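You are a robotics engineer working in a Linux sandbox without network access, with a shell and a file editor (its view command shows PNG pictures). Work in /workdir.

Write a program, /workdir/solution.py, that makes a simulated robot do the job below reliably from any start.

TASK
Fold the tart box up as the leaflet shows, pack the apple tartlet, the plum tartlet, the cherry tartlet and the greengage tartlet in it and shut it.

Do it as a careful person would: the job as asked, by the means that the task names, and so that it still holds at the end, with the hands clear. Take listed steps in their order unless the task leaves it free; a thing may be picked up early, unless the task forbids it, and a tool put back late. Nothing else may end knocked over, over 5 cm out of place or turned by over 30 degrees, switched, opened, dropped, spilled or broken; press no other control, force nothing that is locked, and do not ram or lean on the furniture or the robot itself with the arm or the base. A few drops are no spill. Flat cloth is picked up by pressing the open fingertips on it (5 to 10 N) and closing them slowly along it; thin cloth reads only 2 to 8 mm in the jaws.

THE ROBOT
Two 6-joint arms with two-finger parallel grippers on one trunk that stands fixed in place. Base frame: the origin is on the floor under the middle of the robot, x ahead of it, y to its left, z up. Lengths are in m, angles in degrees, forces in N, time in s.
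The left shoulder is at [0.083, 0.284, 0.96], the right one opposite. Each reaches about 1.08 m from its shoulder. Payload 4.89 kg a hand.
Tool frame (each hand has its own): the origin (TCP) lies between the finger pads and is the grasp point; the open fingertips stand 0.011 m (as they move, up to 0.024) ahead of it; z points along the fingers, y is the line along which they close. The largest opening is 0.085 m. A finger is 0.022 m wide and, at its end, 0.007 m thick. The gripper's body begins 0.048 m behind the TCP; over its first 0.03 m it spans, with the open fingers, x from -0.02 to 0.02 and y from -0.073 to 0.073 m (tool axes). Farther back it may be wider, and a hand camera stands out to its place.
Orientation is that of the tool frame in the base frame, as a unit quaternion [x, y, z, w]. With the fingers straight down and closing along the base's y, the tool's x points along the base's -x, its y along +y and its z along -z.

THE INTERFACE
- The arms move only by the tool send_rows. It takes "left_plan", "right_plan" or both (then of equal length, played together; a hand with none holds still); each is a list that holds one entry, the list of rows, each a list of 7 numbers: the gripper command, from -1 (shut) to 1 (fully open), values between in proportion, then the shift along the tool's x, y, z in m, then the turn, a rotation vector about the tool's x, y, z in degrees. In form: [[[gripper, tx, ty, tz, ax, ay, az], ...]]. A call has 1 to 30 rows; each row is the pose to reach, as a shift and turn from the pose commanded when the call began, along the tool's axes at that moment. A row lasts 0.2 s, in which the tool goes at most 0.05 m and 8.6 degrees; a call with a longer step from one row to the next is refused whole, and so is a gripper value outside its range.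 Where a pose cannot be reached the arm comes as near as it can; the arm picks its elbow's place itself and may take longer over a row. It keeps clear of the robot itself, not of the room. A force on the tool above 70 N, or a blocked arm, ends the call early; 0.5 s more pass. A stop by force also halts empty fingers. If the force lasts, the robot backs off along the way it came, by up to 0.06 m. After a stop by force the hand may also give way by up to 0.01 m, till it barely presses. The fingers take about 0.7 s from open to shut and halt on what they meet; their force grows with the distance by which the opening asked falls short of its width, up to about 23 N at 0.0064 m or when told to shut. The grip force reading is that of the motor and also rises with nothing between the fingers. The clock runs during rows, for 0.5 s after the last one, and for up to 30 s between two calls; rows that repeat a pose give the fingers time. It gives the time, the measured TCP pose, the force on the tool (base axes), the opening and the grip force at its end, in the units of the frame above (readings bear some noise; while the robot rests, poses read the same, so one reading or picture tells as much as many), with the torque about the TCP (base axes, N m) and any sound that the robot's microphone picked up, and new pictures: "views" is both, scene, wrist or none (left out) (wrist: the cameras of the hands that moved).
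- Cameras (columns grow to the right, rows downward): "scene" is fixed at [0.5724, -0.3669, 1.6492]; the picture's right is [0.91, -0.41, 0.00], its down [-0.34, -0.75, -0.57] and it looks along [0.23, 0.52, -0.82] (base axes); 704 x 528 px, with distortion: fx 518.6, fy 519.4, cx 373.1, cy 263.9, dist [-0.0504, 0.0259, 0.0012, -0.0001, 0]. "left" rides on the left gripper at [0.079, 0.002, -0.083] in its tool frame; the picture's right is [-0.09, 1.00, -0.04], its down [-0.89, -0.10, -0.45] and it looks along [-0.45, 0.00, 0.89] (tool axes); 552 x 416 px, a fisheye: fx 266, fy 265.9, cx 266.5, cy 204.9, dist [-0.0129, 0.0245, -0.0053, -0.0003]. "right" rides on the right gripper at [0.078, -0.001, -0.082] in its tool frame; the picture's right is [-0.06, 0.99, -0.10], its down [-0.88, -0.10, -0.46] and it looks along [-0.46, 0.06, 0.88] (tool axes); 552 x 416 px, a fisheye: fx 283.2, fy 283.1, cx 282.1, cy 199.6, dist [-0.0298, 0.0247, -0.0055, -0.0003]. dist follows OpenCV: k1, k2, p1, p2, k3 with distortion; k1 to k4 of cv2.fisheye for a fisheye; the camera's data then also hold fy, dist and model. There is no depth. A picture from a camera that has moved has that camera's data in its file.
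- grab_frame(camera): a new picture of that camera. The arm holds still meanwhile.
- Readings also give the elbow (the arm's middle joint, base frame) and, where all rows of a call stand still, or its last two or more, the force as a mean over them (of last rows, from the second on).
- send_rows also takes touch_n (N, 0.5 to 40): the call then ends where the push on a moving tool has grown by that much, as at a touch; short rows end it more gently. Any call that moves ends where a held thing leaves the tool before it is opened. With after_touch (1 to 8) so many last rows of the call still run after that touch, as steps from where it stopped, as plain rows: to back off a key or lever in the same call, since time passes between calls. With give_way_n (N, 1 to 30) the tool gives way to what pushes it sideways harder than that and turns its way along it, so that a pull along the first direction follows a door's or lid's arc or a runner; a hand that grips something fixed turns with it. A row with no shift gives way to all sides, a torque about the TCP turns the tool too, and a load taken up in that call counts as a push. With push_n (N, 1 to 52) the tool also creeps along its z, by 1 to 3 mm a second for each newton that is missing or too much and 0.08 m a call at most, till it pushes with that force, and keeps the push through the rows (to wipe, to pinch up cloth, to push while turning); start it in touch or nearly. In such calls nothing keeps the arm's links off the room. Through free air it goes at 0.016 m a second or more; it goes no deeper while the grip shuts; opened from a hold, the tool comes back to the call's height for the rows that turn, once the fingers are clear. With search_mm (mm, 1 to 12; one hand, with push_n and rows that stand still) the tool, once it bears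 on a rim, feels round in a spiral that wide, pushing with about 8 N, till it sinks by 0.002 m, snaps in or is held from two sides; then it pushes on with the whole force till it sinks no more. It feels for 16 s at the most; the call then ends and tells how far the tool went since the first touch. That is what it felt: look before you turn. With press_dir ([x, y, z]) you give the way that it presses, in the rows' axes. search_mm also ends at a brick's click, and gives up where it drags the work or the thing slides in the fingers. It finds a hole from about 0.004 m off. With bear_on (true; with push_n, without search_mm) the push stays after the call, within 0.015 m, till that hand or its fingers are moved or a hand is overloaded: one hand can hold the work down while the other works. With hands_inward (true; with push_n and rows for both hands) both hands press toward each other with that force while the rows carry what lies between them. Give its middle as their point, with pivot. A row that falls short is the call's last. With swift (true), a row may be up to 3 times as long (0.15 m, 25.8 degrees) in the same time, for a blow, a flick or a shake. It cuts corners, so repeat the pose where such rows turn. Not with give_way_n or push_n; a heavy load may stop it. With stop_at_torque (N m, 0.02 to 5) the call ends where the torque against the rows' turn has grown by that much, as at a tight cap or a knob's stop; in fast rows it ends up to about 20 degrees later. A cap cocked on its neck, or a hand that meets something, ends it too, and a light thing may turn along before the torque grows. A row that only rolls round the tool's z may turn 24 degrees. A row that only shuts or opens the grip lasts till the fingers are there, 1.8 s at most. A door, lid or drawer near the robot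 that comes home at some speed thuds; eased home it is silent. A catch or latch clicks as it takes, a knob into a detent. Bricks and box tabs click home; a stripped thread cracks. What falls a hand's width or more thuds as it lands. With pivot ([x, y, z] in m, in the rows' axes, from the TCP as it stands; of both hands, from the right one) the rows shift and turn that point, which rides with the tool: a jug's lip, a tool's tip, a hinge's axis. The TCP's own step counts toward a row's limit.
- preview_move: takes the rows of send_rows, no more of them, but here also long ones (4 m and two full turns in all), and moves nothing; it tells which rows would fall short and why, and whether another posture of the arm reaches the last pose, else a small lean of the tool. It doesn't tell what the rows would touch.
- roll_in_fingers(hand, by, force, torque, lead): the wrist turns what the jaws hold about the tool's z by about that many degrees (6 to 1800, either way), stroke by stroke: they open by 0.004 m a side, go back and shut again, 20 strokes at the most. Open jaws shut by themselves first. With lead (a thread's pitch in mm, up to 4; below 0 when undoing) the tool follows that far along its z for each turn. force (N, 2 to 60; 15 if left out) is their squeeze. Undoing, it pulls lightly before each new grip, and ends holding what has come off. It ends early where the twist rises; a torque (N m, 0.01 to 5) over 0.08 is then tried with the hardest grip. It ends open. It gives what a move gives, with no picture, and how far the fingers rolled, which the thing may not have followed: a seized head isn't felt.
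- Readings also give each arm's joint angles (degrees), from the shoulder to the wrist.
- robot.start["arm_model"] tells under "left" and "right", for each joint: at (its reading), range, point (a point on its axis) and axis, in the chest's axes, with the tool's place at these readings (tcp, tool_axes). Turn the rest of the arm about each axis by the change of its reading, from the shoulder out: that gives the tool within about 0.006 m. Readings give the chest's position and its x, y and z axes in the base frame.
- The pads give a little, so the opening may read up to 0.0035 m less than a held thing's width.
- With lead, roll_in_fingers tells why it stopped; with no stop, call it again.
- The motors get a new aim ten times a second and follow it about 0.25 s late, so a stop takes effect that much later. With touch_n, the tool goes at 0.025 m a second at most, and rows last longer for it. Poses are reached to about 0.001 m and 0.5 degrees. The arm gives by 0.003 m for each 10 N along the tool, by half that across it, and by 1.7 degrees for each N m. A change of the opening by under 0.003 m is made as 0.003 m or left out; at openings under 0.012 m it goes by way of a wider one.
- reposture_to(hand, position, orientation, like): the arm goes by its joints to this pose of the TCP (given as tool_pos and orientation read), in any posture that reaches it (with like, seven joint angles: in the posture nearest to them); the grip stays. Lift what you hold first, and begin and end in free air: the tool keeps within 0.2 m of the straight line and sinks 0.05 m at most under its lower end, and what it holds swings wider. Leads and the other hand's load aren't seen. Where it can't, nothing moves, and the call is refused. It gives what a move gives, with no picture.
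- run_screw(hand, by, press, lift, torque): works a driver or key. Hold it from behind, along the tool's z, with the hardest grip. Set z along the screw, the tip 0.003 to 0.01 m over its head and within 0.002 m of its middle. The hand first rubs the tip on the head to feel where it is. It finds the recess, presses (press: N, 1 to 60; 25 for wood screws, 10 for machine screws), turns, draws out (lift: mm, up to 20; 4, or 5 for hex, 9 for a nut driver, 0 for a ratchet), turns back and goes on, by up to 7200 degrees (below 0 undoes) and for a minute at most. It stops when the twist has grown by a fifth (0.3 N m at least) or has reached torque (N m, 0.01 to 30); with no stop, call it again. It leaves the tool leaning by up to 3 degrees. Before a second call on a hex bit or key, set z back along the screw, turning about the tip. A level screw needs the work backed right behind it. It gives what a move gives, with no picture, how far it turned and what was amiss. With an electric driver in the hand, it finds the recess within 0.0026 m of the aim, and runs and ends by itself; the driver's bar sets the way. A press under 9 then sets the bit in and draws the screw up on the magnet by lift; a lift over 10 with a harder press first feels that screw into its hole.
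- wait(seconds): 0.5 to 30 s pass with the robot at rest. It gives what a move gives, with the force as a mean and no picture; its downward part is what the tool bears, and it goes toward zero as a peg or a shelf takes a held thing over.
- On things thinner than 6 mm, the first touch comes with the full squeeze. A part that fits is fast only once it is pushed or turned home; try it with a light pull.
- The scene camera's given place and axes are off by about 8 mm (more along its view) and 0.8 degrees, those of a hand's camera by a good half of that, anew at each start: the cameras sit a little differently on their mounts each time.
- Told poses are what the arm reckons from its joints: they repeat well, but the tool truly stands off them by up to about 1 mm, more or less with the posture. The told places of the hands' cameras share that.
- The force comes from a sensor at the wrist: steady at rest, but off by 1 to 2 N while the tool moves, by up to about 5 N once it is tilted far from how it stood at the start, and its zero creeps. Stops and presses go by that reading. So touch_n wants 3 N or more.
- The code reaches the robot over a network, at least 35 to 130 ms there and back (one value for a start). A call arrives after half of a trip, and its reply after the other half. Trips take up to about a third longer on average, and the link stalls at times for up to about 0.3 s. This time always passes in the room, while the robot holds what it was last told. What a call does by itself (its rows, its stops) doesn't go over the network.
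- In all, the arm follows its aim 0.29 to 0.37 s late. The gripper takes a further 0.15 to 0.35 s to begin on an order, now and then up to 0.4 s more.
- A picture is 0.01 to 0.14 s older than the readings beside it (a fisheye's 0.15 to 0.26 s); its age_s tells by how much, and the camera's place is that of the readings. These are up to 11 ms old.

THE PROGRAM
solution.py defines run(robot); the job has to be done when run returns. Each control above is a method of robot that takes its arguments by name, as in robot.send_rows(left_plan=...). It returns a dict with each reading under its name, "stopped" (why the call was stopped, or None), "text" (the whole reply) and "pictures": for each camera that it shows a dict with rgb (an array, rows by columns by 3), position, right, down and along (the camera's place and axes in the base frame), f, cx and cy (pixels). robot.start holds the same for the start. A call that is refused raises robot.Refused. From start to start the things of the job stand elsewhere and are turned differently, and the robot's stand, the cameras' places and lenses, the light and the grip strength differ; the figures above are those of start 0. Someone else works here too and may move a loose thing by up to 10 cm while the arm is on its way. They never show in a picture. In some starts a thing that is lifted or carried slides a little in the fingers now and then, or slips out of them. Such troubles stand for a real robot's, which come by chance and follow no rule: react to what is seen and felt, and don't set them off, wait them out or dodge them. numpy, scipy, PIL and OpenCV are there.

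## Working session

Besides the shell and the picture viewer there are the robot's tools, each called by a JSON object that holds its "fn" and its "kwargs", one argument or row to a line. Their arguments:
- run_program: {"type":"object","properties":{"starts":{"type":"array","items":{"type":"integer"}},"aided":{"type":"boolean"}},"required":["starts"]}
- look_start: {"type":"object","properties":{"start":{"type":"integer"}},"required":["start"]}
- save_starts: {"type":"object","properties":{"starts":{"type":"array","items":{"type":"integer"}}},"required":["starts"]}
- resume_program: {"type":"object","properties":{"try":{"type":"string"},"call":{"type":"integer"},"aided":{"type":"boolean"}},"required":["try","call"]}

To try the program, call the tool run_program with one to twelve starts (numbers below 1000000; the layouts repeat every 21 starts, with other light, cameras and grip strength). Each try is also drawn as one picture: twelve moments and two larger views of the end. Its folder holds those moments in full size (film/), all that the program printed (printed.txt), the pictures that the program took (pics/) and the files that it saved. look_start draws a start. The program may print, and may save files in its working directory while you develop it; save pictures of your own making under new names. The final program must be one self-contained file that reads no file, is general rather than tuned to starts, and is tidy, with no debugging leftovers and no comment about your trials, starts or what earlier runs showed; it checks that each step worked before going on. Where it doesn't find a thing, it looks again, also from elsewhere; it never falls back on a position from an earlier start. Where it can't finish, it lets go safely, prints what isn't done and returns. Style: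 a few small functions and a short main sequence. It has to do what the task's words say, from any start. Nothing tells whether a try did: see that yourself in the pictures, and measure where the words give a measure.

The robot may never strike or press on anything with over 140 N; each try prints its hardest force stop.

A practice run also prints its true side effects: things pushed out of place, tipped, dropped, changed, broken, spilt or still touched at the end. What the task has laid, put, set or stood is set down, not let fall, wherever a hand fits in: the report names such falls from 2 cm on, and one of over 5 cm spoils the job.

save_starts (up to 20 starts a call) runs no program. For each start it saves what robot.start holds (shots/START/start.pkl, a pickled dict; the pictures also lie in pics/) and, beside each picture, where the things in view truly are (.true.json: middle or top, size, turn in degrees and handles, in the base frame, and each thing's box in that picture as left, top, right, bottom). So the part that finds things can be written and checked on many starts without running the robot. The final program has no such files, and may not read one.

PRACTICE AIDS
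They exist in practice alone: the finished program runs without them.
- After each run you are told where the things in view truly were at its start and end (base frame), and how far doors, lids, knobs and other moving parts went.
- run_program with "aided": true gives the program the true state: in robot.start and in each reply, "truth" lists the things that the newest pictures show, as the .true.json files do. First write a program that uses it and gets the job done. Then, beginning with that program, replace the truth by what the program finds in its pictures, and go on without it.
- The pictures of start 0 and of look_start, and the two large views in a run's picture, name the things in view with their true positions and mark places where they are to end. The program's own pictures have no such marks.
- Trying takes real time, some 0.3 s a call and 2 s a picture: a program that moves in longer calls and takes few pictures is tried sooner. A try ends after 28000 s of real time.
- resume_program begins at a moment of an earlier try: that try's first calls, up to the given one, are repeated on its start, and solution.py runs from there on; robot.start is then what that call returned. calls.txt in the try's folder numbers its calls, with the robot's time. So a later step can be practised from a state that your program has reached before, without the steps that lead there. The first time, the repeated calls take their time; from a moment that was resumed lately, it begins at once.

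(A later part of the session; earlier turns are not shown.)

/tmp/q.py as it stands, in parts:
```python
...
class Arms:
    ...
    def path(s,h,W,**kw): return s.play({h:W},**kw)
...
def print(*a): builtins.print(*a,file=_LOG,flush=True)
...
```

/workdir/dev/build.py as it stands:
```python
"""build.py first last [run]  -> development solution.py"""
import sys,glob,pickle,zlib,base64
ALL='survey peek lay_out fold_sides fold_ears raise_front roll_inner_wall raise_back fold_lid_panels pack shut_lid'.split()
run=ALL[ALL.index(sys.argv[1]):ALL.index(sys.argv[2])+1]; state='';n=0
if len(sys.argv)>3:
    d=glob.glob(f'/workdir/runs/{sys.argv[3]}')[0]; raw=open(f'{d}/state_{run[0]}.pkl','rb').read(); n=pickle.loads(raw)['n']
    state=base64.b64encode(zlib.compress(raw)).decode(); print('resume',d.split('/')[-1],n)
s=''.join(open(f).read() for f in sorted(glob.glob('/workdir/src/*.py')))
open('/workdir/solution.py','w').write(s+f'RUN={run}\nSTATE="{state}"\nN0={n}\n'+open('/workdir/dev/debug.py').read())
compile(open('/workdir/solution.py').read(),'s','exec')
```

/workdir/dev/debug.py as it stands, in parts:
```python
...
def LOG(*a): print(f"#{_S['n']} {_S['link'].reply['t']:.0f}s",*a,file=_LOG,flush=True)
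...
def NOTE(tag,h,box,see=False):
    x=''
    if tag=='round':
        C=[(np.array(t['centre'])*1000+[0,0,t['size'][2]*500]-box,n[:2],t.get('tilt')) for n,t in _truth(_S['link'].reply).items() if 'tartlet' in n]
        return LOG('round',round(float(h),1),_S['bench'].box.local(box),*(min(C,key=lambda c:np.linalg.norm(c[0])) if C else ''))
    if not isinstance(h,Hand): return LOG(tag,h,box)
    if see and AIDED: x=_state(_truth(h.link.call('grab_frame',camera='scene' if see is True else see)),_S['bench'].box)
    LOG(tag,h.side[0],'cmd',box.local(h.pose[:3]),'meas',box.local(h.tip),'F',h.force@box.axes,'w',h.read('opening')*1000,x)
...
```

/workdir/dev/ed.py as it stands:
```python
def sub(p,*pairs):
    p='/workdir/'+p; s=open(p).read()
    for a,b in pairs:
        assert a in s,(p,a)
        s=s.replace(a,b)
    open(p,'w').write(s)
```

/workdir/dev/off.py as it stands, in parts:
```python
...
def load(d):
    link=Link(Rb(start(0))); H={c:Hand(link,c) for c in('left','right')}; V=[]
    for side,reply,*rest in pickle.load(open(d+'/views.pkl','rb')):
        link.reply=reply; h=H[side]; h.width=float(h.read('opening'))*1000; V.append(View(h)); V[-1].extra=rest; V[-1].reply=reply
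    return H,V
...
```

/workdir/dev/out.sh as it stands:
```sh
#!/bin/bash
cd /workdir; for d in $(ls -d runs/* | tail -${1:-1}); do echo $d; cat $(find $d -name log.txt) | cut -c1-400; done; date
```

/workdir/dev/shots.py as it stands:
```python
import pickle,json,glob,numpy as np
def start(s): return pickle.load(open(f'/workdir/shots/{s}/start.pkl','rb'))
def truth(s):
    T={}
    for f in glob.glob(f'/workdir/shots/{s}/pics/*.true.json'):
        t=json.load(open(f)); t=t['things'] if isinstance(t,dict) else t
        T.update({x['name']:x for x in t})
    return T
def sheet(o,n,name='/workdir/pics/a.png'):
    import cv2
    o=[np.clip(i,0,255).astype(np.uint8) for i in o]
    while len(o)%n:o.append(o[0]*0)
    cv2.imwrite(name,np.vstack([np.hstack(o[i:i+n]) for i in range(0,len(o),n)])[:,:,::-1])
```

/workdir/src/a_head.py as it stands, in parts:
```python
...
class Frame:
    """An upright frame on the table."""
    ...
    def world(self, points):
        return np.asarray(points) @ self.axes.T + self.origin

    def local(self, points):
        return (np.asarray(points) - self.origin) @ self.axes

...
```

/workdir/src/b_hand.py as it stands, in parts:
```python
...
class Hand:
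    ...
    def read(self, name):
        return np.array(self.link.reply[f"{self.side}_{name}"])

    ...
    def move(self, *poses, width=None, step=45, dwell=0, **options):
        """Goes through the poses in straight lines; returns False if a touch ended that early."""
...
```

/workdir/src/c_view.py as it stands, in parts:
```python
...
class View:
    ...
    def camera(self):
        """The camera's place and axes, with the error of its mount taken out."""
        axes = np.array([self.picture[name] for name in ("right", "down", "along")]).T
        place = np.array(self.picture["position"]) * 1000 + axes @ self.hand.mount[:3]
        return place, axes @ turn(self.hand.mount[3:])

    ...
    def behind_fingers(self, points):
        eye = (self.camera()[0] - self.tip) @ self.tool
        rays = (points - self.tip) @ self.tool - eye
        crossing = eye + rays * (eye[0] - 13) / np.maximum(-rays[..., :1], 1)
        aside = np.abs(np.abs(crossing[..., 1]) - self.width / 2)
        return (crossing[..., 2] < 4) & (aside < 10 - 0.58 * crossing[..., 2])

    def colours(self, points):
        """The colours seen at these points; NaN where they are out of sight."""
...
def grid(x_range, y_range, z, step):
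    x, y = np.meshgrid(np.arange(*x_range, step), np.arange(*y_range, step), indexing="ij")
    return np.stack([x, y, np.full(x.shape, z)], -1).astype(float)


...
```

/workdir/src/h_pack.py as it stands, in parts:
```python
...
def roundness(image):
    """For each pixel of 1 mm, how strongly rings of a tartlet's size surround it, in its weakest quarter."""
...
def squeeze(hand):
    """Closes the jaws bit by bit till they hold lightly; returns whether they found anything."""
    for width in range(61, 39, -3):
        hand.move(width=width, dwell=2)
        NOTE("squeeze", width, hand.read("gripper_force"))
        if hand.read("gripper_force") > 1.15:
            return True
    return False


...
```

```bash
cd /workdir && dev/out.sh | cut -d' ' -f2- | cut -c1-130 | head -130
```

```text
runs/045_start12
487s locate [723.3 105.8 739.4] -5.0 moved [ 0.8 -1.4] 0.1 share 0.95 true [0.3 0.6 0.1] 0.1 tilt 0 BW=34 FW=90 IW=95 LBE=84 LFE=9
491s round 4.8 [ 315.1 -204.4   30. ] [-1.1  0.4  3.1] pl 0
491s round 4.7 [ 285.2 -343.5   30. ] [-0.1  1.4  3.1] ch 0
491s round 4.3 [ 226.7 -250.3   30. ] [-0.1 -0.6  3.1] gr 0
491s round 2.9 [ 363.8 -290.4   30. ] [-1.1  0.4  3.1] ap 0
491s grip [ 926.2 -162.3  758.6  111.     4.3  -11.2] [ 55.5 198.   21.8 208.8]
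498s round 2.2 [ 225.4 -250.7   32. ] [ 1.2 -0.3  1.1] gr 0
503s squeeze 61 0.0
504s squeeze 58 0.0
506s squeeze 55 0.0
507s squeeze 52 0.8
509s squeeze 49 1.5
509s grip [694.4 143.5 749.6 132.    8.   -8.9] [198.    7.3 263.5 202.4]
516s carried 1.5 []
521s set r cmd [-32.1  35.    9.7] meas [-31.7  34.9   9. ] F [-0.5  0.1  0.2] w 49.3 
530s locate [723.5 105.9 739.4] -5.0 moved [0.3 0.1] 0.1 share 0.95 true [0.  0.5 0.1] 0.0 tilt 0 BW=34 FW=90 IW=95 LBE=84 LFE=90 
530s round 3.8 [-30.8  34.4  23. ] [-0.8  0.1  1.1] gr 0
535s round 4.8 [ 283.5 -343.3   30. ] [0.8 0.7 3.1] ch 0
535s round 4.8 [ 313.6 -204.1   30. ] [-0.2 -0.3  3.1] pl 0
535s round 2.7 [ 363.2 -290.2   30. ] [-1.2 -0.3  3.1] ap 0
535s grip [ 975.8 -258.7  758.6   78.    -2.5  -11.7] [ 45.1 198.   21.5 155.4]
542s round 2.4 [ 283.7 -342.8   32. ] [0.5 0.2 1.1] ch 0
547s squeeze 61 0.0
549s squeeze 58 0.1
550s squeeze 55 0.1
552s squeeze 52 1.5
552s grip [689.2  79.6 749.6 225.    8.5   8.5] [ 13.2   5.  219.5 325.8]
560s carried 0.8 []
564s set r cmd [-31.9 -29.1   9.7] meas [-32.  -29.7  10.2] F [-0.5  0.2  0.5] w 50.7 
571s locate [723.3 105.9 739.4] -5.0 moved [-0.3  0. ] -0.0 share 0.96 true [0.3 0.5 0.1] 0.1 tilt 0 BW=34 FW=90 IW=95 LBE=84 LFE=
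571s round 4.0 [-30.4 -27.8  23. ] [-0.6 -0.9  1.1] ch 0
571s round 3.7 [-30.9  34.4  23. ] [-0.6  0.1  1.1] gr 0
576s round 4.6 [ 314.9 -204.1   30. ] [-1.1 -0.1  3.1] pl 0
576s round 2.6 [ 363.6 -290.1   30. ] [-1.1 -0.1  3.1] ap 0
576s grip [1020.4 -124.4  758.9   24.   -20.1   -8.9] [ 54.3 198.   20.6  28.3]
599s locate [723.2 105.7 739.4] -5.0 moved [-0.1 -0.3] -0.0 share 0.96 true [0.4 0.8 0.1] 0.1 tilt 0 BW=34 FW=90 IW=95 LBE=84 LFE=
599s round 4.3 [-30.4 -27.8  23. ] [-0.4 -0.7  1.1] ch 0
599s round 3.7 [-30.9  34.4  23. ] [-0.4  0.3  1.1] gr 0
604s round 4.7 [ 314.4 -204.4   30. ] [-0.4  0.6  3.1] pl 0
604s round 2.9 [ 364.2 -290.3   30. ] [-1.4  0.6  3.1] ap 0
604s grip [1019.7 -124.9  758.9   27.   -19.6  -10. ] [ 55.  198.   21.5  35. ]
626s locate [723.1 106.  739.4] -5.0 moved [-0.1  0.3] 0.0 share 0.95 true [0.4 0.4 0.1] 0.1 tilt 0 BW=34 FW=90 IW=95 LBE=84 LFE=9
626s round 4.2 [-30.4 -27.8  23. ] [-0.4 -1.   1.1] ch 0
626s round 3.8 [-30.9  34.4  23. ] [-0.4  0.   1.1] gr 0
630s round 4.7 [ 314.3 -205.2   30. ] [-0.4  0.8  3.1] pl 0
630s round 2.9 [ 362.9 -290.3   30. ] [-0.4 -0.2  3.1] ap 0
630s grip [1019.6 -125.1  758.9   27.   -19.6  -10. ] [ 52.3 198.   22.   35. ]
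653s locate [723.3 105.8 739.4] -5.0 moved [ 0.2 -0.2] 0.0 share 0.96 true [0.2 0.6 0.1] 0.1 tilt 0 FW=90 IW=95 LBE=84 LFE=90 LS=8
653s round 4.3 [-30.4 -27.8  23. ] [-0.6 -0.8  1.1] ch 0
653s round 4.0 [-30.9  34.4  23. ] [-0.6  0.2  1.1] gr 0
657s round 4.8 [ 313.7 -204.2   30. ] [-0.  -0.1  3.1] pl 0
657s round 2.6 [ 363.4 -290.2   30. ] [-1.  -0.1  3.1] ap 0
657s grip [1019.3 -124.2  758.9   27.   -19.6  -10. ] [ 55.  198.   22.2  34.9]
680s locate [723.2 105.9 739.4] -5.0 moved [-0.1  0.1] -0.0 share 0.95 true [0.3 0.5 0.1] 0.1 tilt 0 BW=34 FW=90 IW=95 LBE=84 LFE=
680s round 4.3 [-30.4 -27.8  23. ] [-0.5 -0.9  1.1] ch 0
680s round 3.8 [-30.9  34.4  23. ] [-0.5  0.1  1.1] gr 0
684s round 4.5 [ 315.  -204.7   30. ] [-1.   0.6  3.1] pl 0
684s round 2.5 [ 363.7 -290.7   30. ] [-1.   0.6  3.1] ap 0
684s grip [1020.3 -125.1  758.9   24.   -20.1   -8.9] [ 54.3 198.   21.7  28.4]
707s locate [723.3 105.7 739.4] -5.0 moved [ 0.1 -0.2] 0.0 share 0.96 true [0.2 0.7 0.1] 0.1 tilt 0 FW=90 IW=95 LBE=84 LFE=90 LS=8
707s round 4.2 [-30.4 -27.8  23. ] [-0.6 -0.7  1.1] ch 0
707s round 3.8 [-30.9  34.4  23. ] [-0.6  0.3  1.1] gr 0
711s round 4.4 [ 315.  -204.7   30. ] [-1.2  0.7  3.1] pl 0
711s round 2.6 [ 363.6 -289.8   30. ] [-1.2 -0.3  3.1] ap 0
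711s grip [1020.5 -125.2  758.9   24.   -20.1   -8.9] [ 52.5 198.   21.3  28.4]
734s locate [722.9 105.7 739.4] -5.0 moved [-0.4 -0.1] 0.0 share 0.96 true [0.6 0.8 0.1] 0.0 tilt 0 BW=34 FW=90 IW=95 LBE=84 LFE=9
734s round 4.2 [-30.4 -27.8  23. ] [-0.2 -0.7  1.1] ch 0
734s round 3.7 [-30.8  34.4  23. ] [-0.2  0.3  1.1] gr 0
738s round 5.0 [ 314.4 -204.1   30. ] [-0.4 -0.1  3.1] pl 0
738s round 2.9 [ 364.1 -290.1   30. ] [-1.4 -0.1  3.1] ap 0
738s grip [1019.7 -124.3  758.9   27.   -19.6  -10. ] [ 55.  198.   20.7  34.9]
761s locate [723.  106.1 739.4] -5.0 moved [0.1 0.4] -0.1 share 0.96 true [0.6 0.3 0.1] 0.1 tilt 0 BW=34 FW=90 IW=95 LBE=84 LFE=90
761s round 4.3 [-30.4 -27.8  23. ] [-0.3 -1.1  1.1] ch 0
761s round 3.7 [-30.9  34.4  23. ] [-0.3 -0.1  1.1] gr 0
765s round 4.6 [ 314.4 -205.    30. ] [-0.2  0.7  3.1] pl 0
765s round 2.9 [ 363.2 -291.    30. ] [-0.2  0.7  3.1] ap 0
765s grip [1019.4 -125.   758.9   27.   -19.6  -10. ] [ 54.1 198.   22.6  35. ]
788s locate [723.2 105.8 739.4] -5.0 moved [ 0.2 -0.3] 0.0 share 0.96 true [0.3 0.7 0.1] 0.1 tilt 0 BW=34 FW=90 IW=95 LBE=84 LFE=9
788s round 4.4 [-30.4 -27.8  23. ] [-0.5 -0.8  1.1] ch 0
788s round 3.7 [-31.   35.4  23. ] [-0.5 -0.8  1.1] gr 0
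792s round 4.8 [ 314.  -204.8   30. ] [-0.1  0.8  3.1] pl 0
792s round 2.9 [ 362.6 -289.9   30. ] [-0.1 -0.2  3.1] ap 0
792s grip [1019.3 -125.1  758.9   27.   -19.6  -10. ] [ 52.3 198.   23.1  35. ]
815s locate [723.1 106.  739.4] -5.1 moved [-0.1  0.3] -0.1 share 0.95 true [0.4 0.4 0.1] 0.2 tilt 0 FW=90 IW=95 LBE=84 LFE=90 LS=
815s round 4.2 [-30.4 -27.8  23. ] [-0.4 -1.   1.1] ch 0
815s round 3.6 [-30.9  34.4  23. ] [-0.4 -0.   1.1] gr 0
820s round 4.7 [ 314.9 -204.7   30. ] [-0.7  0.8  3.1] pl 0
820s round 2.9 [ 363.7 -289.7   30. ] [-0.7 -0.2  3.1] ap 0
820s grip [1019.9 -125.1  758.9   27.   -19.6  -10. ] [ 52.3 198.   20.8  35. ]
842s locate [723.5 105.9 739.4] -5.0 moved [ 0.4 -0.1] 0.0 share 0.95 true [0.  0.5 0.1] 0.1 tilt 0 BW=34 FW=90 IW=95 LBE=84 LFE=9
842s round 4.3 [-30.4 -27.8  23. ] [-0.8 -0.9  1.1] ch 0
842s round 3.8 [-30.9  34.4  23. ] [-0.8  0.1  1.1] gr 0
846s round 4.8 [ 313.7 -204.9   30. ] [-0.1  0.7  3.1] pl 0
846s round 3.1 [ 363.5 -290.8   30. ] [-1.1  0.7  3.1] ap 0
846s grip [1019.3 -125.   758.9   27.   -19.6  -10. ] [ 55.  198.   23.1  35. ]
870s locate [723.2 105.8 739.4] -5.0 moved [-0.3 -0.2] 0.0 share 0.96 true [0.4 0.7 0.1] 0.1 tilt 0 BW=34 FW=90 IW=95 LBE=84 LFE=9
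870s round 4.3 [-30.4 -27.8  23. ] [-0.4 -0.7  1.1] ch 0
870s round 3.8 [-30.9  34.4  23. ] [-0.4  0.3  1.1] gr 0
874s round 4.6 [ 315.1 -203.9   30. ] [-1.2 -0.1  3.1] pl 0
874s round 2.8 [ 363.8 -290.    30. ] [-1.2 -0.1  3.1] ap 0
874s grip [1020.5 -124.4  758.9   24.   -20.1   -8.9] [ 54.3 198.   20.2  28.3]
897s locate [723.2 106.  739.4] -5.0 moved [0.  0.2] 0.0 share 0.96 true [0.3 0.5 0.1] 0.1 tilt 0 FW=90 IW=95 LBE=84 LFE=90 LS=89 
897s round 4.2 [-30.4 -27.8  23. ] [-0.4 -1.   1.1] ch 0
897s round 3.9 [-30.9  34.4  23. ] [-0.4  0.   1.1] gr 0
901s round 4.8 [ 314.2 -204.9   30. ] [-0.3  0.6  3.1] pl 0
901s round 2.7 [ 363.8 -289.9   30. ] [-1.3 -0.4  3.1] ap 0
901s grip [1019.5 -125.   758.9   27.   -19.6  -10. ] [ 53.2 198.   22.2  35. ]
924s locate [723.4 105.9 739.4] -5.0 moved [ 0.3 -0. ] -0.0 share 0.96 true [0.1 0.5 0.1] 0.1 tilt 0 BW=34 FW=90 IW=95 LBE=84 LFE=
924s round 4.2 [-30.4 -27.8  23. ] [-0.7 -0.9  1.1] ch 0
924s round 3.8 [-30.9  34.4  23. ] [-0.7  0.1  1.1] gr 0
928s round 4.5 [ 315.  -203.7   30. ] [-1.3 -0.3  3.1] pl 0
928s round 2.9 [ 363.8 -289.8   30. ] [-1.3 -0.3  3.1] ap 0
928s grip [1020.6 -124.3  758.9   21.   -20.5   -7.9] [ 54.  198.   21.   21.7]
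941s FAILED pack Trouble('the tartlets could not all be set in the box') 
941s true [0.  0.6 0.1] 0.1 tilt 0 FW=90 IW=95 LLW=83 LF=103 RFE=90 RLW=84 RS=89 WT=84
941s true [0.1 0.5 0.1] 0.0 tilt 0 BW=34 FW=90 IW=95 LLW=83 LF=103 RLW=84 RS=89 WT=84
941s true [0.1 0.5 0.1] 0.0 tilt 0 BW=34 FW=90 IW=95 LLW=83 LF=103 RLW=84 RS=89 WT=84
Jan  4 23:57:25 UTC 2027
```

```bash
cd /workdir && cat > dev/t5.py <<'E'
exec(open('/workdir/dev/off.py').read())
H,V=load('/workdir/runs/045_start12'); H['right'].mount=V[0].extra[0]
o=[];r=[]
for i,d in((2,36),(3,0),(10,36)):
    v=V[i]; c=v.tip-7*v.tool[:,2]+[0,0,6-d]
    o.append(cv2.resize(v.picture['rgb'],(480,360))); r.append(np.nan_to_num(v.colours(grid((-60,59.9),(-80,79.9),0,1/3)+c)))
sheet(o+r,3)
E
python dev/t5.py
```

```text
(no output)
```

View /workdir/pics/a.png

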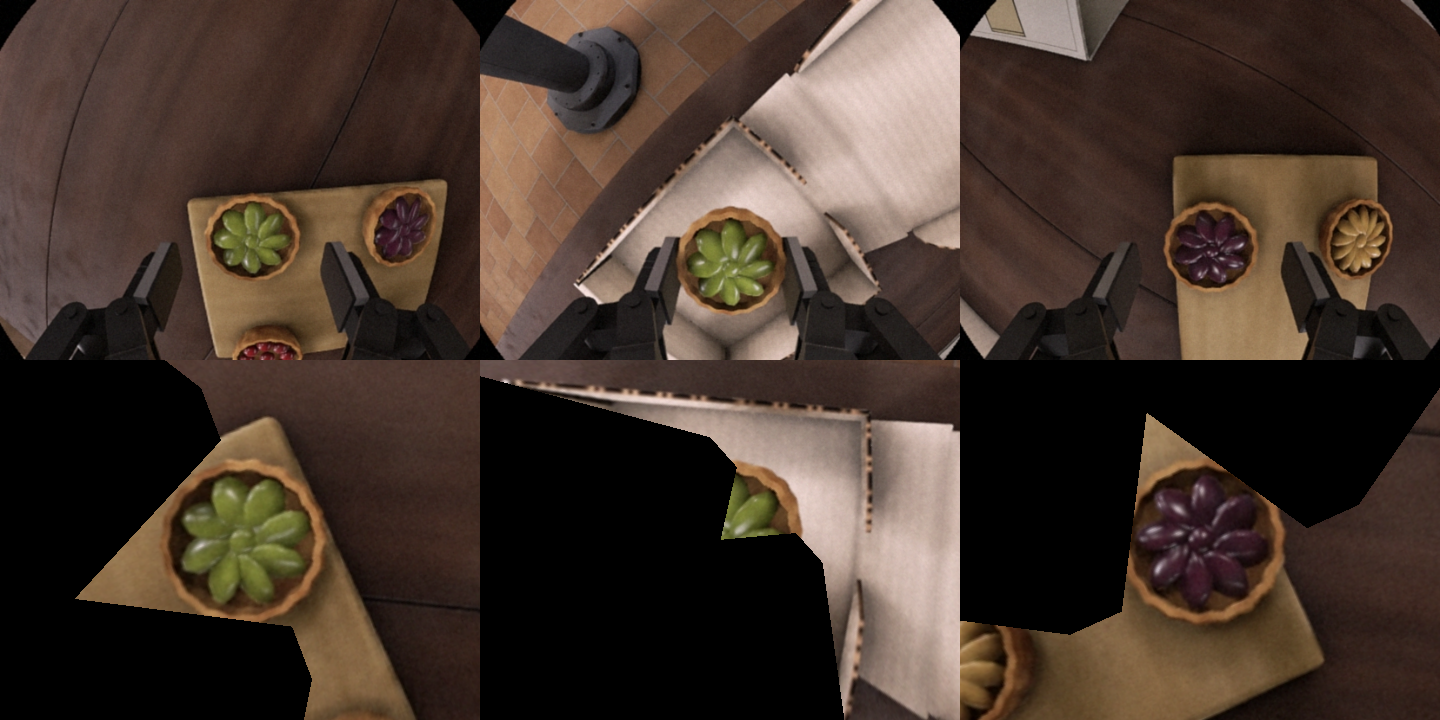

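```bash
cd /workdir && python - <<'E'
import sys; sys.path.insert(0,'dev')
from ed import sub
sub('src/c_view.py',('''        aside = np.abs(np.abs(crossing[..., 1]) - self.width / 2)
        return (crossing[..., 2] < 4) & (aside < 10 - 0.58 * crossing[..., 2])
''','''        aside = np.abs(crossing[..., 1]) - self.width / 2
        return (crossing[..., 2] < 4) & (aside > -2) & (aside < 10 - 0.58 * crossing[..., 2])
'''))
sub('src/h_pack.py',('hand.move(width=width, dwell=2)','hand.move(width=width, dwell=4)'))
sub('dev/debug.py',("        return LOG('round'","        return LOG(' round'"))
E
python dev/build.py pack shut_lid 042_start12
```

```text
resume 042_start12 206
```

{"fn": "resume_program", "kwargs": {
  "try": "042_start12",
  "call": 206,
  "aided": true
}}

```text
start 12: the program ran to its end; ended at 813 s after 126 calls; force stops 0; side effects: none; picture: runs/046_start12/film.png
truly, at the start (base frame, m): tart box middle [0.726, 0.116, 0.741], turned -9.0 degrees; apple tartlet middle [1.059, -0.215, 0.762], turned 102.0 degrees; tart box inside top [0.726, 0.118, 0.742], turned -9.0 degrees; plum tartlet middle [1.018, -0.125, 0.762], turned -13.0 degrees; cherry tartlet middle [0.977, -0.26, 0.762], turned 120.0 degrees; greengage tartlet middle [0.927, -0.164, 0.762], turned 102.0 degrees; tart box left side middle [0.623, 0.133, 0.741], turned to -0.0 degrees (shut 90.0, open 0.0); tart box left back ear middle [0.64, 0.241, 0.741], turned to 0.0 degrees (shut 90.0, open 0.0); tart box left front ear middle [0.606, 0.024, 0.741], turned to -0.0 degrees (shut 90.0, open 0.0); tart box back wall middle [0.743, 0.225, 0.741], turned to -0.0 degrees (shut 90.0, open 0.0); tart box front wall middle [0.709, 0.008, 0.741],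 turned to -0.0 degrees (shut 90.0, open 0.0); tart box left lid wing middle [0.667, 0.346, 0.741], turned to 0.0 degrees (shut 90.0, open 0.0); tart box wall top middle [0.704, -0.021, 0.741], turned to -0.0 degrees (shut 90.0, open 0.0); tart box inner wall middle [0.7, -0.049, 0.741], turned to -0.0 degrees (shut 90.0, open 0.0); tart box lid middle [0.76, 0.328, 0.741], turned to 0.0 degrees (shut 90.0, open 0.0); tart box right side middle [0.829, 0.1, 0.741], turned to -0.0 degrees (shut 90.0, open 0.0)
truly, at the end (base frame, m): tart box wall top middle [0.717, 0.026, 0.792], turned to 84.2 degrees (shut 90.0, open 0.0); tart box inner wall middle [0.717, 0.03, 0.768], turned to 95.0 degrees (shut 90.0, open 0.0); tart box front wall middle [0.716, 0.022, 0.767], turned to 89.5 degrees (shut 90.0, open 0.0); tart box lid middle [0.724, 0.111, 0.788], turned to 92.3 degrees (shut 90.0, open 0.0); tart box left lid wing middle [0.649, 0.115, 0.768], turned to 88.0 degrees (shut 90.0, open 0.0); tart box right lid wing middle [0.799, 0.102, 0.768], turned to 88.0 degrees (shut 90.0, open 0.0); tart box left side middle [0.645, 0.113, 0.767], turned to 89.5 degrees (shut 90.0, open 0.0); tart box right side middle [0.802, 0.1, 0.767], turned to 89.5 degrees (shut 90.0, open 0.0); tart box back wall middle [0.731, 0.19, 0.767], turned to 90.5 degrees (shut 90.0, open 0.0); pastry board middle [1.002, -0.19, 0.746], turned -65.0 degrees
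truly, parts that move: tart box left side turns from 90 (shut) to 0 (open) degrees: -0 at the start, -0 to 89.5 on the way, 89.5 at the end; tart box left back ear turns from 90 (shut) to 0 (open) degrees: 0 at the start, 0 to 90 on the way, 90 at the end; tart box left front ear turns from 90 (shut) to 0 (open) degrees: -0 at the start, -0 to 89.6 on the way, 89.6 at the end; tart box back wall turns from 90 (shut) to 0 (open) degrees: -0 at the start, -0 to 90.5 on the way, 90.5 at the end; tart box front wall turns from 90 (shut) to 0 (open) degrees: -0 at the start, -0 to 89.5 on the way, 89.5 at the end; tart box left lid wing turns from 90 (shut) to 0 (open) degrees: 0 at the start, 0 to 88 on the way, 88 at the end; tart box wall top turns from 90 (shut) to 0 (open) degrees: -0 at the start, -0 to 84.2 on the way, 84.2 at the end; tart box inner wall turns from 90 (shut) to 0 (open) degrees: -0 at the start, -0 to 95 on the way, 95 at the end
```

```bash
cd /workdir && dev/out.sh | grep -v -E " round |squeeze [0-9]+ 0.[01]$" | cut -d' ' -f2- | cut -c1-150 | head -60
```

```text
runs/046_start12
487s locate [723.3 105.8 739.4] -5.0 moved [ 0.8 -1.4] 0.2 share 0.95 true [0.3 0.6 0.1] 0.1 tilt 0 BW=34 FW=90 IW=95 LBE=84 LLW=83 LS=89 LF=103 RBE=8
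491s grip [ 926.2 -162.3  758.6  111.     4.3  -11.2] [ 55.5 198.   21.7 208.8]
509s squeeze 52 0.2
512s squeeze 49 2.2
512s grip [694.4 143.5 749.6 132.    8.   -8.9] [198.    7.3 263.4 202.4]
519s carried 1.7 []
524s set r cmd [-32.1  35.    9.7] meas [-31.7  35.3   9.5] F [-0.1  0.3 -0.4] w 49.3 
533s locate [723.2 105.9 739.4] -5.0 moved [-0.   0.1] 0.0 share 0.96 true [0.3 0.5 0.1] 0.1 tilt 0 BW=34 FW=90 IW=95 LBE=84 LS=89 LF=103 RBE=84 RLW=8
538s grip [ 975.7 -259.7  758.6   78.    -2.5  -11.7] [ 45.1 198.   22.1 155.5]
557s squeeze 52 0.8
558s    > ['stopped in row 3 (right hand): the held thing left the tool; the commanded pose is now the measured one']
560s    > ['stopped in row 5 (right hand): the held thing left the tool; the commanded pose is now the measured one']
562s squeeze 49 1.3
562s grip [688.9  79.7 749.6 225.    8.5   8.5] [ 14.6   5.  220.4 325.8]
570s carried 1.3 []
575s set r cmd [-31.9 -29.1   9.7] meas [-31.9 -28.5  10.5] F [0.2 0.  1. ] w 49.6 
582s locate [723.1 105.7 739.4] -5.0 moved [-0.1 -0.2] 0.0 share 0.94 true [0.5 0.7 0.1] 0.1 tilt 0 BW=34 FW=90 IW=95 LBE=84 LLW=83 LS=89 LF=103 RBE=8
586s grip [1020.5 -124.8  758.9   24.   -20.1   -8.9] [ 54.3 198.   20.5  28.4]
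607s squeeze 52 0.6
609s squeeze 49 1.9
609s grip [ 914.5 -171.1  758.9  114.     8.9  -20.1] [120.3 198.   22.4 221. ]
615s carried 1.8 []
619s set r cmd [ 214.8 -259.1   19. ] meas [ 213.6 -258.8   18.9] F [-0.9 -0.5  0.5] w 49.0 
629s locate [723.1 105.8 739.4] -5.0 moved [0.  0.1] -0.0 share 0.96 true [0.4 0.6 0.1] 0.1 tilt 0 BW=34 FW=90 IW=95 LBE=84 LLW=83 LS=89 LF=103 RBE=84
634s grip [ 914.  -171.7  758.6  123.     6.5  -10.1] [144.  198.   30.5 233.3]
652s squeeze 52 0.4
654s squeeze 49 1.6
654s grip [758.1 137.9 749.6  39.   -9.3  -7.6] [  5.4   7.  311.1  15.2]
661s carried 1.6 []
666s set r cmd [32.  35.   9.7] meas [32.1 35.4  9.7] F [-0.2 -0.6  0.6] w 49.0 
679s locate [723.2 105.9 739.4] -5.0 moved [0.1 0. ] -0.0 share 0.94 true [0.4 0.6 0.1] 0.1 tilt 0 BW=34 FW=90 IW=95 LBE=84 LS=89 LF=103 RBE=84 RLW=84
683s grip [1061.9 -213.9  759.2   27.   -24.9  -12.7] [198.  198.   20.4  48. ]
704s squeeze 52 0.5
706s squeeze 49 1.3
706s grip [ 914.5 -170.5  759.2  111.    10.   -26.1] [198.  198.   21.4 218.2]
712s carried 1.2 []
716s set r cmd [ 214.9 -258.5   19.3] meas [ 214.6 -258.3   19.8] F [ 0.   0.7 -0.2] w 49.0 
726s locate [723.3 105.9 739.4] -5.0 moved [0.1 0. ] 0.0 share 0.96 true [0.3 0.5 0.1] 0.1 tilt 0 BW=34 FW=90 IW=95 LBE=84 LLW=83 LS=89 LF=103 RBE=84 
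731s grip [ 915.1 -172.9  758.6  123.     6.5  -10.1] [198.  198.   27.3 233.4]
742s squeeze 61 0.2
748s squeeze 52 0.6
750s squeeze 49 1.8
750s grip [752.7  74.2 749.6 312.   -8.    8.9] [  5.9  10.2 283.1 152.2]
759s carried 1.7 []
764s set r cmd [ 32.1 -29.    9.7] meas [ 31.6 -28.7   9.8] F [0.4 0.2 1.1] w 49.6 
771s locate [723.2 105.8 739.4] -5.0 moved [-0.1 -0.1] 0.0 share 0.96 true [0.4 0.6 0.1] 0.0 tilt 0 BW=34 FW=90 IW=95 LBE=84 LS=89 LF=103 RBE=84 RLW=8
771s == done pack true [0.4 0.6 0.1] 0.0 tilt 0 BW=34 FW=90 IW=95 LBE=84 LS=89 LF=103 RBE=84 RLW=84 RS=89 WT=84
774s locate [723.1 105.8 739.4] -5.0 moved [-0.  -0.1] -0.0 share 0.96 true [0.4 0.6 0.1] 0.0 tilt 0 BW=34 FW=90 IW=95 LBE=84 LS=89 LF=103 RBE=84 RLW=
786s upright l cmd [ -0.   93.  182.4] meas [ -0.1  92.8 182.2] F [0.4 1.  0. ] w 0.0 true [0.2 0.6 0.1] 0.0 tilt 0 BW=84 FW=90 IW=95 LLW=83 LS=89 L=6
791s closing l cmd [ -0.  -25.3 121.4] meas [  0.4 -25.1 121. ] F [0.4 1.3 0.4] w 0.0 true [0.2 0.6 0.1] 0.0 tilt 0 BW=90 FW=90 IW=95 LLW=87 LS=89 L=5
795s closing l cmd [  0.  -45.2  51. ] meas [  0.7 -44.8  50.4] F [1.2 0.6 2.1] w 0.0 true [0.2 0.6 0.1] 0.0 tilt 0 BW=90 FW=90 IW=95 LLW=88 LS=89 L=9
802s lifted l cmd [  0.  -45.2  81. ] meas [  0.6 -44.7  79.9] F [ 0.4  0.8 -0.2] w 0.0 true [0.2 0.6 0.1] 0.0 tilt 0 BW=90 FW=90 IW=95 LLW=88 LS=90 L
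813s == done shut_lid BW=90 FW=90 IW=95 LLW=88 LS=90 L=92 RLW=88 RS=90 WT=84
Jan  5 00:05:18 UTC 2027
```

```bash
cd /workdir && grep " round " runs/046_start12/log.txt | awk '{printf "%s ", $4}'; cat > dev/t5.py <<'E'
exec(open('/workdir/dev/off.py').read())
H,V=load('/workdir/runs/046_start12'); H['right'].mount=V[0].extra[0]
o=[];r=[]
for i,d in((3,0),(11,0),(19,0)):
    v=V[i]; c=v.tip-7*v.tool[:,2]+[0,0,6-d]
    print(roundness(v.colours(grid((-50,50),(-50,50),0,1)+c)).max())
    o.append(cv2.resize(v.picture['rgb'],(480,360))); r.append(np.nan_to_num(v.colours(grid((-60,59.9),(-80,79.9),0,1/3)+c)))
sheet(o+r,3)
E
python dev/t5.py
```

```text
4.9 4.7 4.4 3.0 3.7 4.0 4.8 4.8 2.9 4.4 4.2 4.0 4.5 2.4 4.1 4.1 3.9 4.4 2.6 4.0 4.3 4.0 3.9 2.9 3.9 4.2 4.0 3.9 3.9 3.4 4.4 4.2 4.2 4.0 1.2692621
1.4044472
1.4336902
```

View /workdir/pics/a.png

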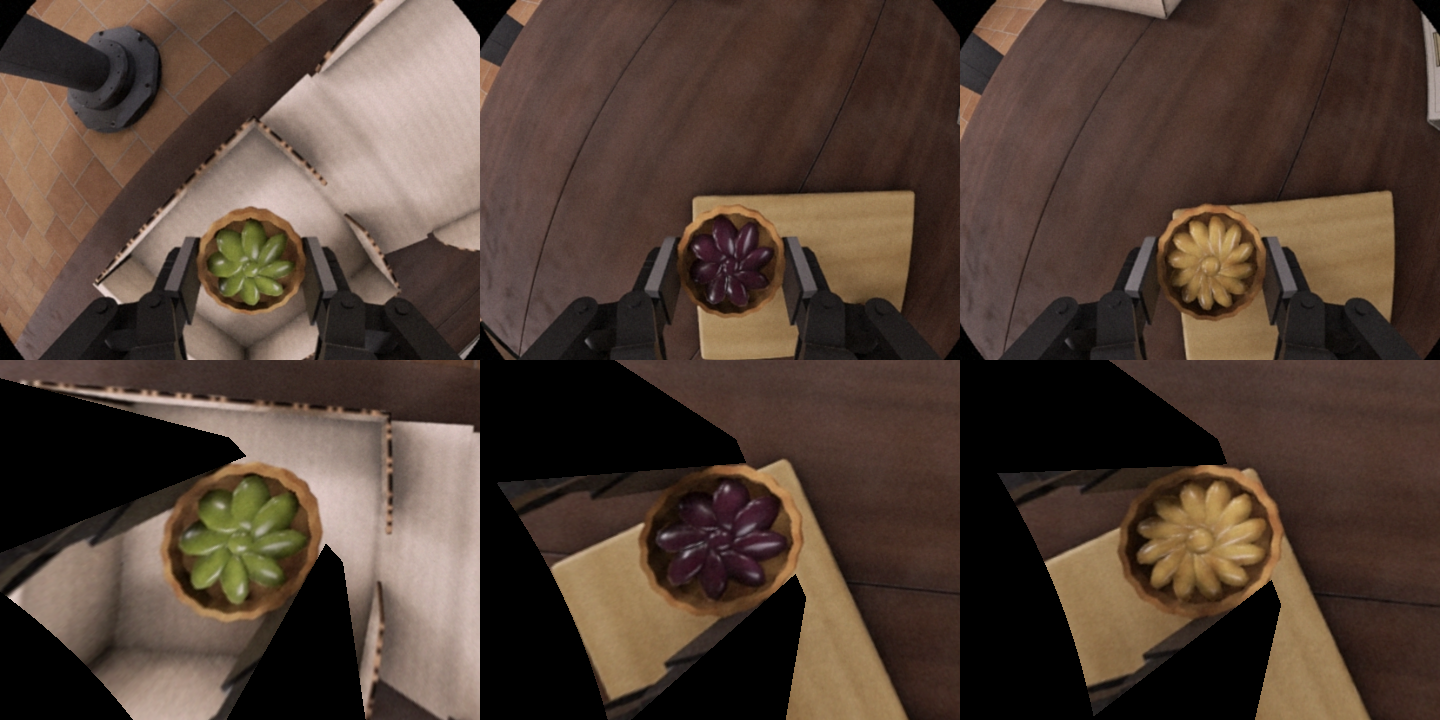

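```bash
cd /workdir && grep -h " ear " runs/042_start*/log.txt | sed 's/.*meas//; s/w 0.0//' | paste - - - - | sed 's/  */ /g'; grep -h -E "done fold_ears" runs/042_start*/log.txt | sed 's/.*tilt//'
```

```text
 [46.4 52.2 14.1] F [-0.6 0.8 -0.1] 	 [-45.8 53.6 14.6] F [ 0.6 0.4 -0.4] 	 [ 45.6 -53.7 14.3] F [-0. 0.1 0.1] 	 [-45.7 -52.9 13.9] F [ 0.5 -0.2 -0.6] 
 [46.1 53.4 14.1] F [-0.7 0.7 0.5] 	 [-46.7 53.1 13.8] F [ 0.7 0. -1.3] 	 [ 45.8 -53.4 13.9] F [-0.2 -0.4 0.2] 	 [-46.5 -53.6 14.5] F [ 0.5 -0.8 0. ] 
 [46.3 52.9 14.3] F [-1.8 0.5 -0.1] 	 [-46. 52.6 14.1] F [ 1.2 0.3 -0.1] 	 [ 45.2 -53.1 14.1] F [-0.3 -0.6 0. ] 	 [-46.2 -53.8 13.9] F [ 0.4 -0.1 -0.4] 
 [46. 52.7 14.4] F [-0.5 0.2 -0.6] 	 [-46.1 53.8 13.8] F [ 0.1 1.4 -0.7] 	 [ 45.6 -53.3 14.2] F [-0.4 -0.9 -0.7] 	 [-46.2 -52.9 14.5] F [ 0.6 -0.6 -0.1] 
 [46.1 53.1 13.9] F [0.2 0.8 0.2] 	 [-45.2 54. 14.4] F [ 0.2 0.4 -0.4] 	 [ 46.5 -52.8 13.8] F [-0.4 -0.8 0.8] 	 [-46.7 -52.7 13.5] F [ 0.9 -0.5 -0.9] 
 0 LBE=85 LFE=84 LS=75 RBE=85 RFE=82 RS=76
 0 LBE=86 LFE=84 LS=76 RBE=85 RFE=83 RS=76
 0 LBE=85 LFE=84 LS=76 RBE=85 RFE=83 RS=76
 0 LBE=85 LFE=83 LS=75 RBE=85 RFE=83 RS=76
 0 LBE=83 LFE=84 LS=75 RBE=85 RFE=84 RS=76
```

```bash
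cd /workdir && cat > dev/t6.py <<'E'
exec(open('/workdir/dev/off.py').read())
o=[]
for r in(1,10,14):
    H,V=load(f'/workdir/runs/042_start{r}')
    P=[v for v in V if v.extra[2] in('fold_ears','raise_front')]
    for v,end in zip(P,(1,1,-1)):
        v.hand.mount=v.extra[0]; b=Frame(*v.extra[1]); print(b.local(v.camera()[0]),end=' ')
        o.append(np.nan_to_num(v.colours(b.world(grid((-140,140),(end*85-70,end*85+70),49,.5)))).transpose(1,0,2))
sheet(o,3)
E
python dev/t6.py
```

```text
[  3.3 266.7 238.1] [  3.2 272.3 256.9] [ -43.2 -201.7  203.1] [ 15.2 278.  235.7] [ 15.3 281.9 254.3] [ -31.4 -197.1  194. ] [  5.7 268.8 230.3] [  4.5 272.5 249.8] [ -35.6 -190.9  195.7] 
```

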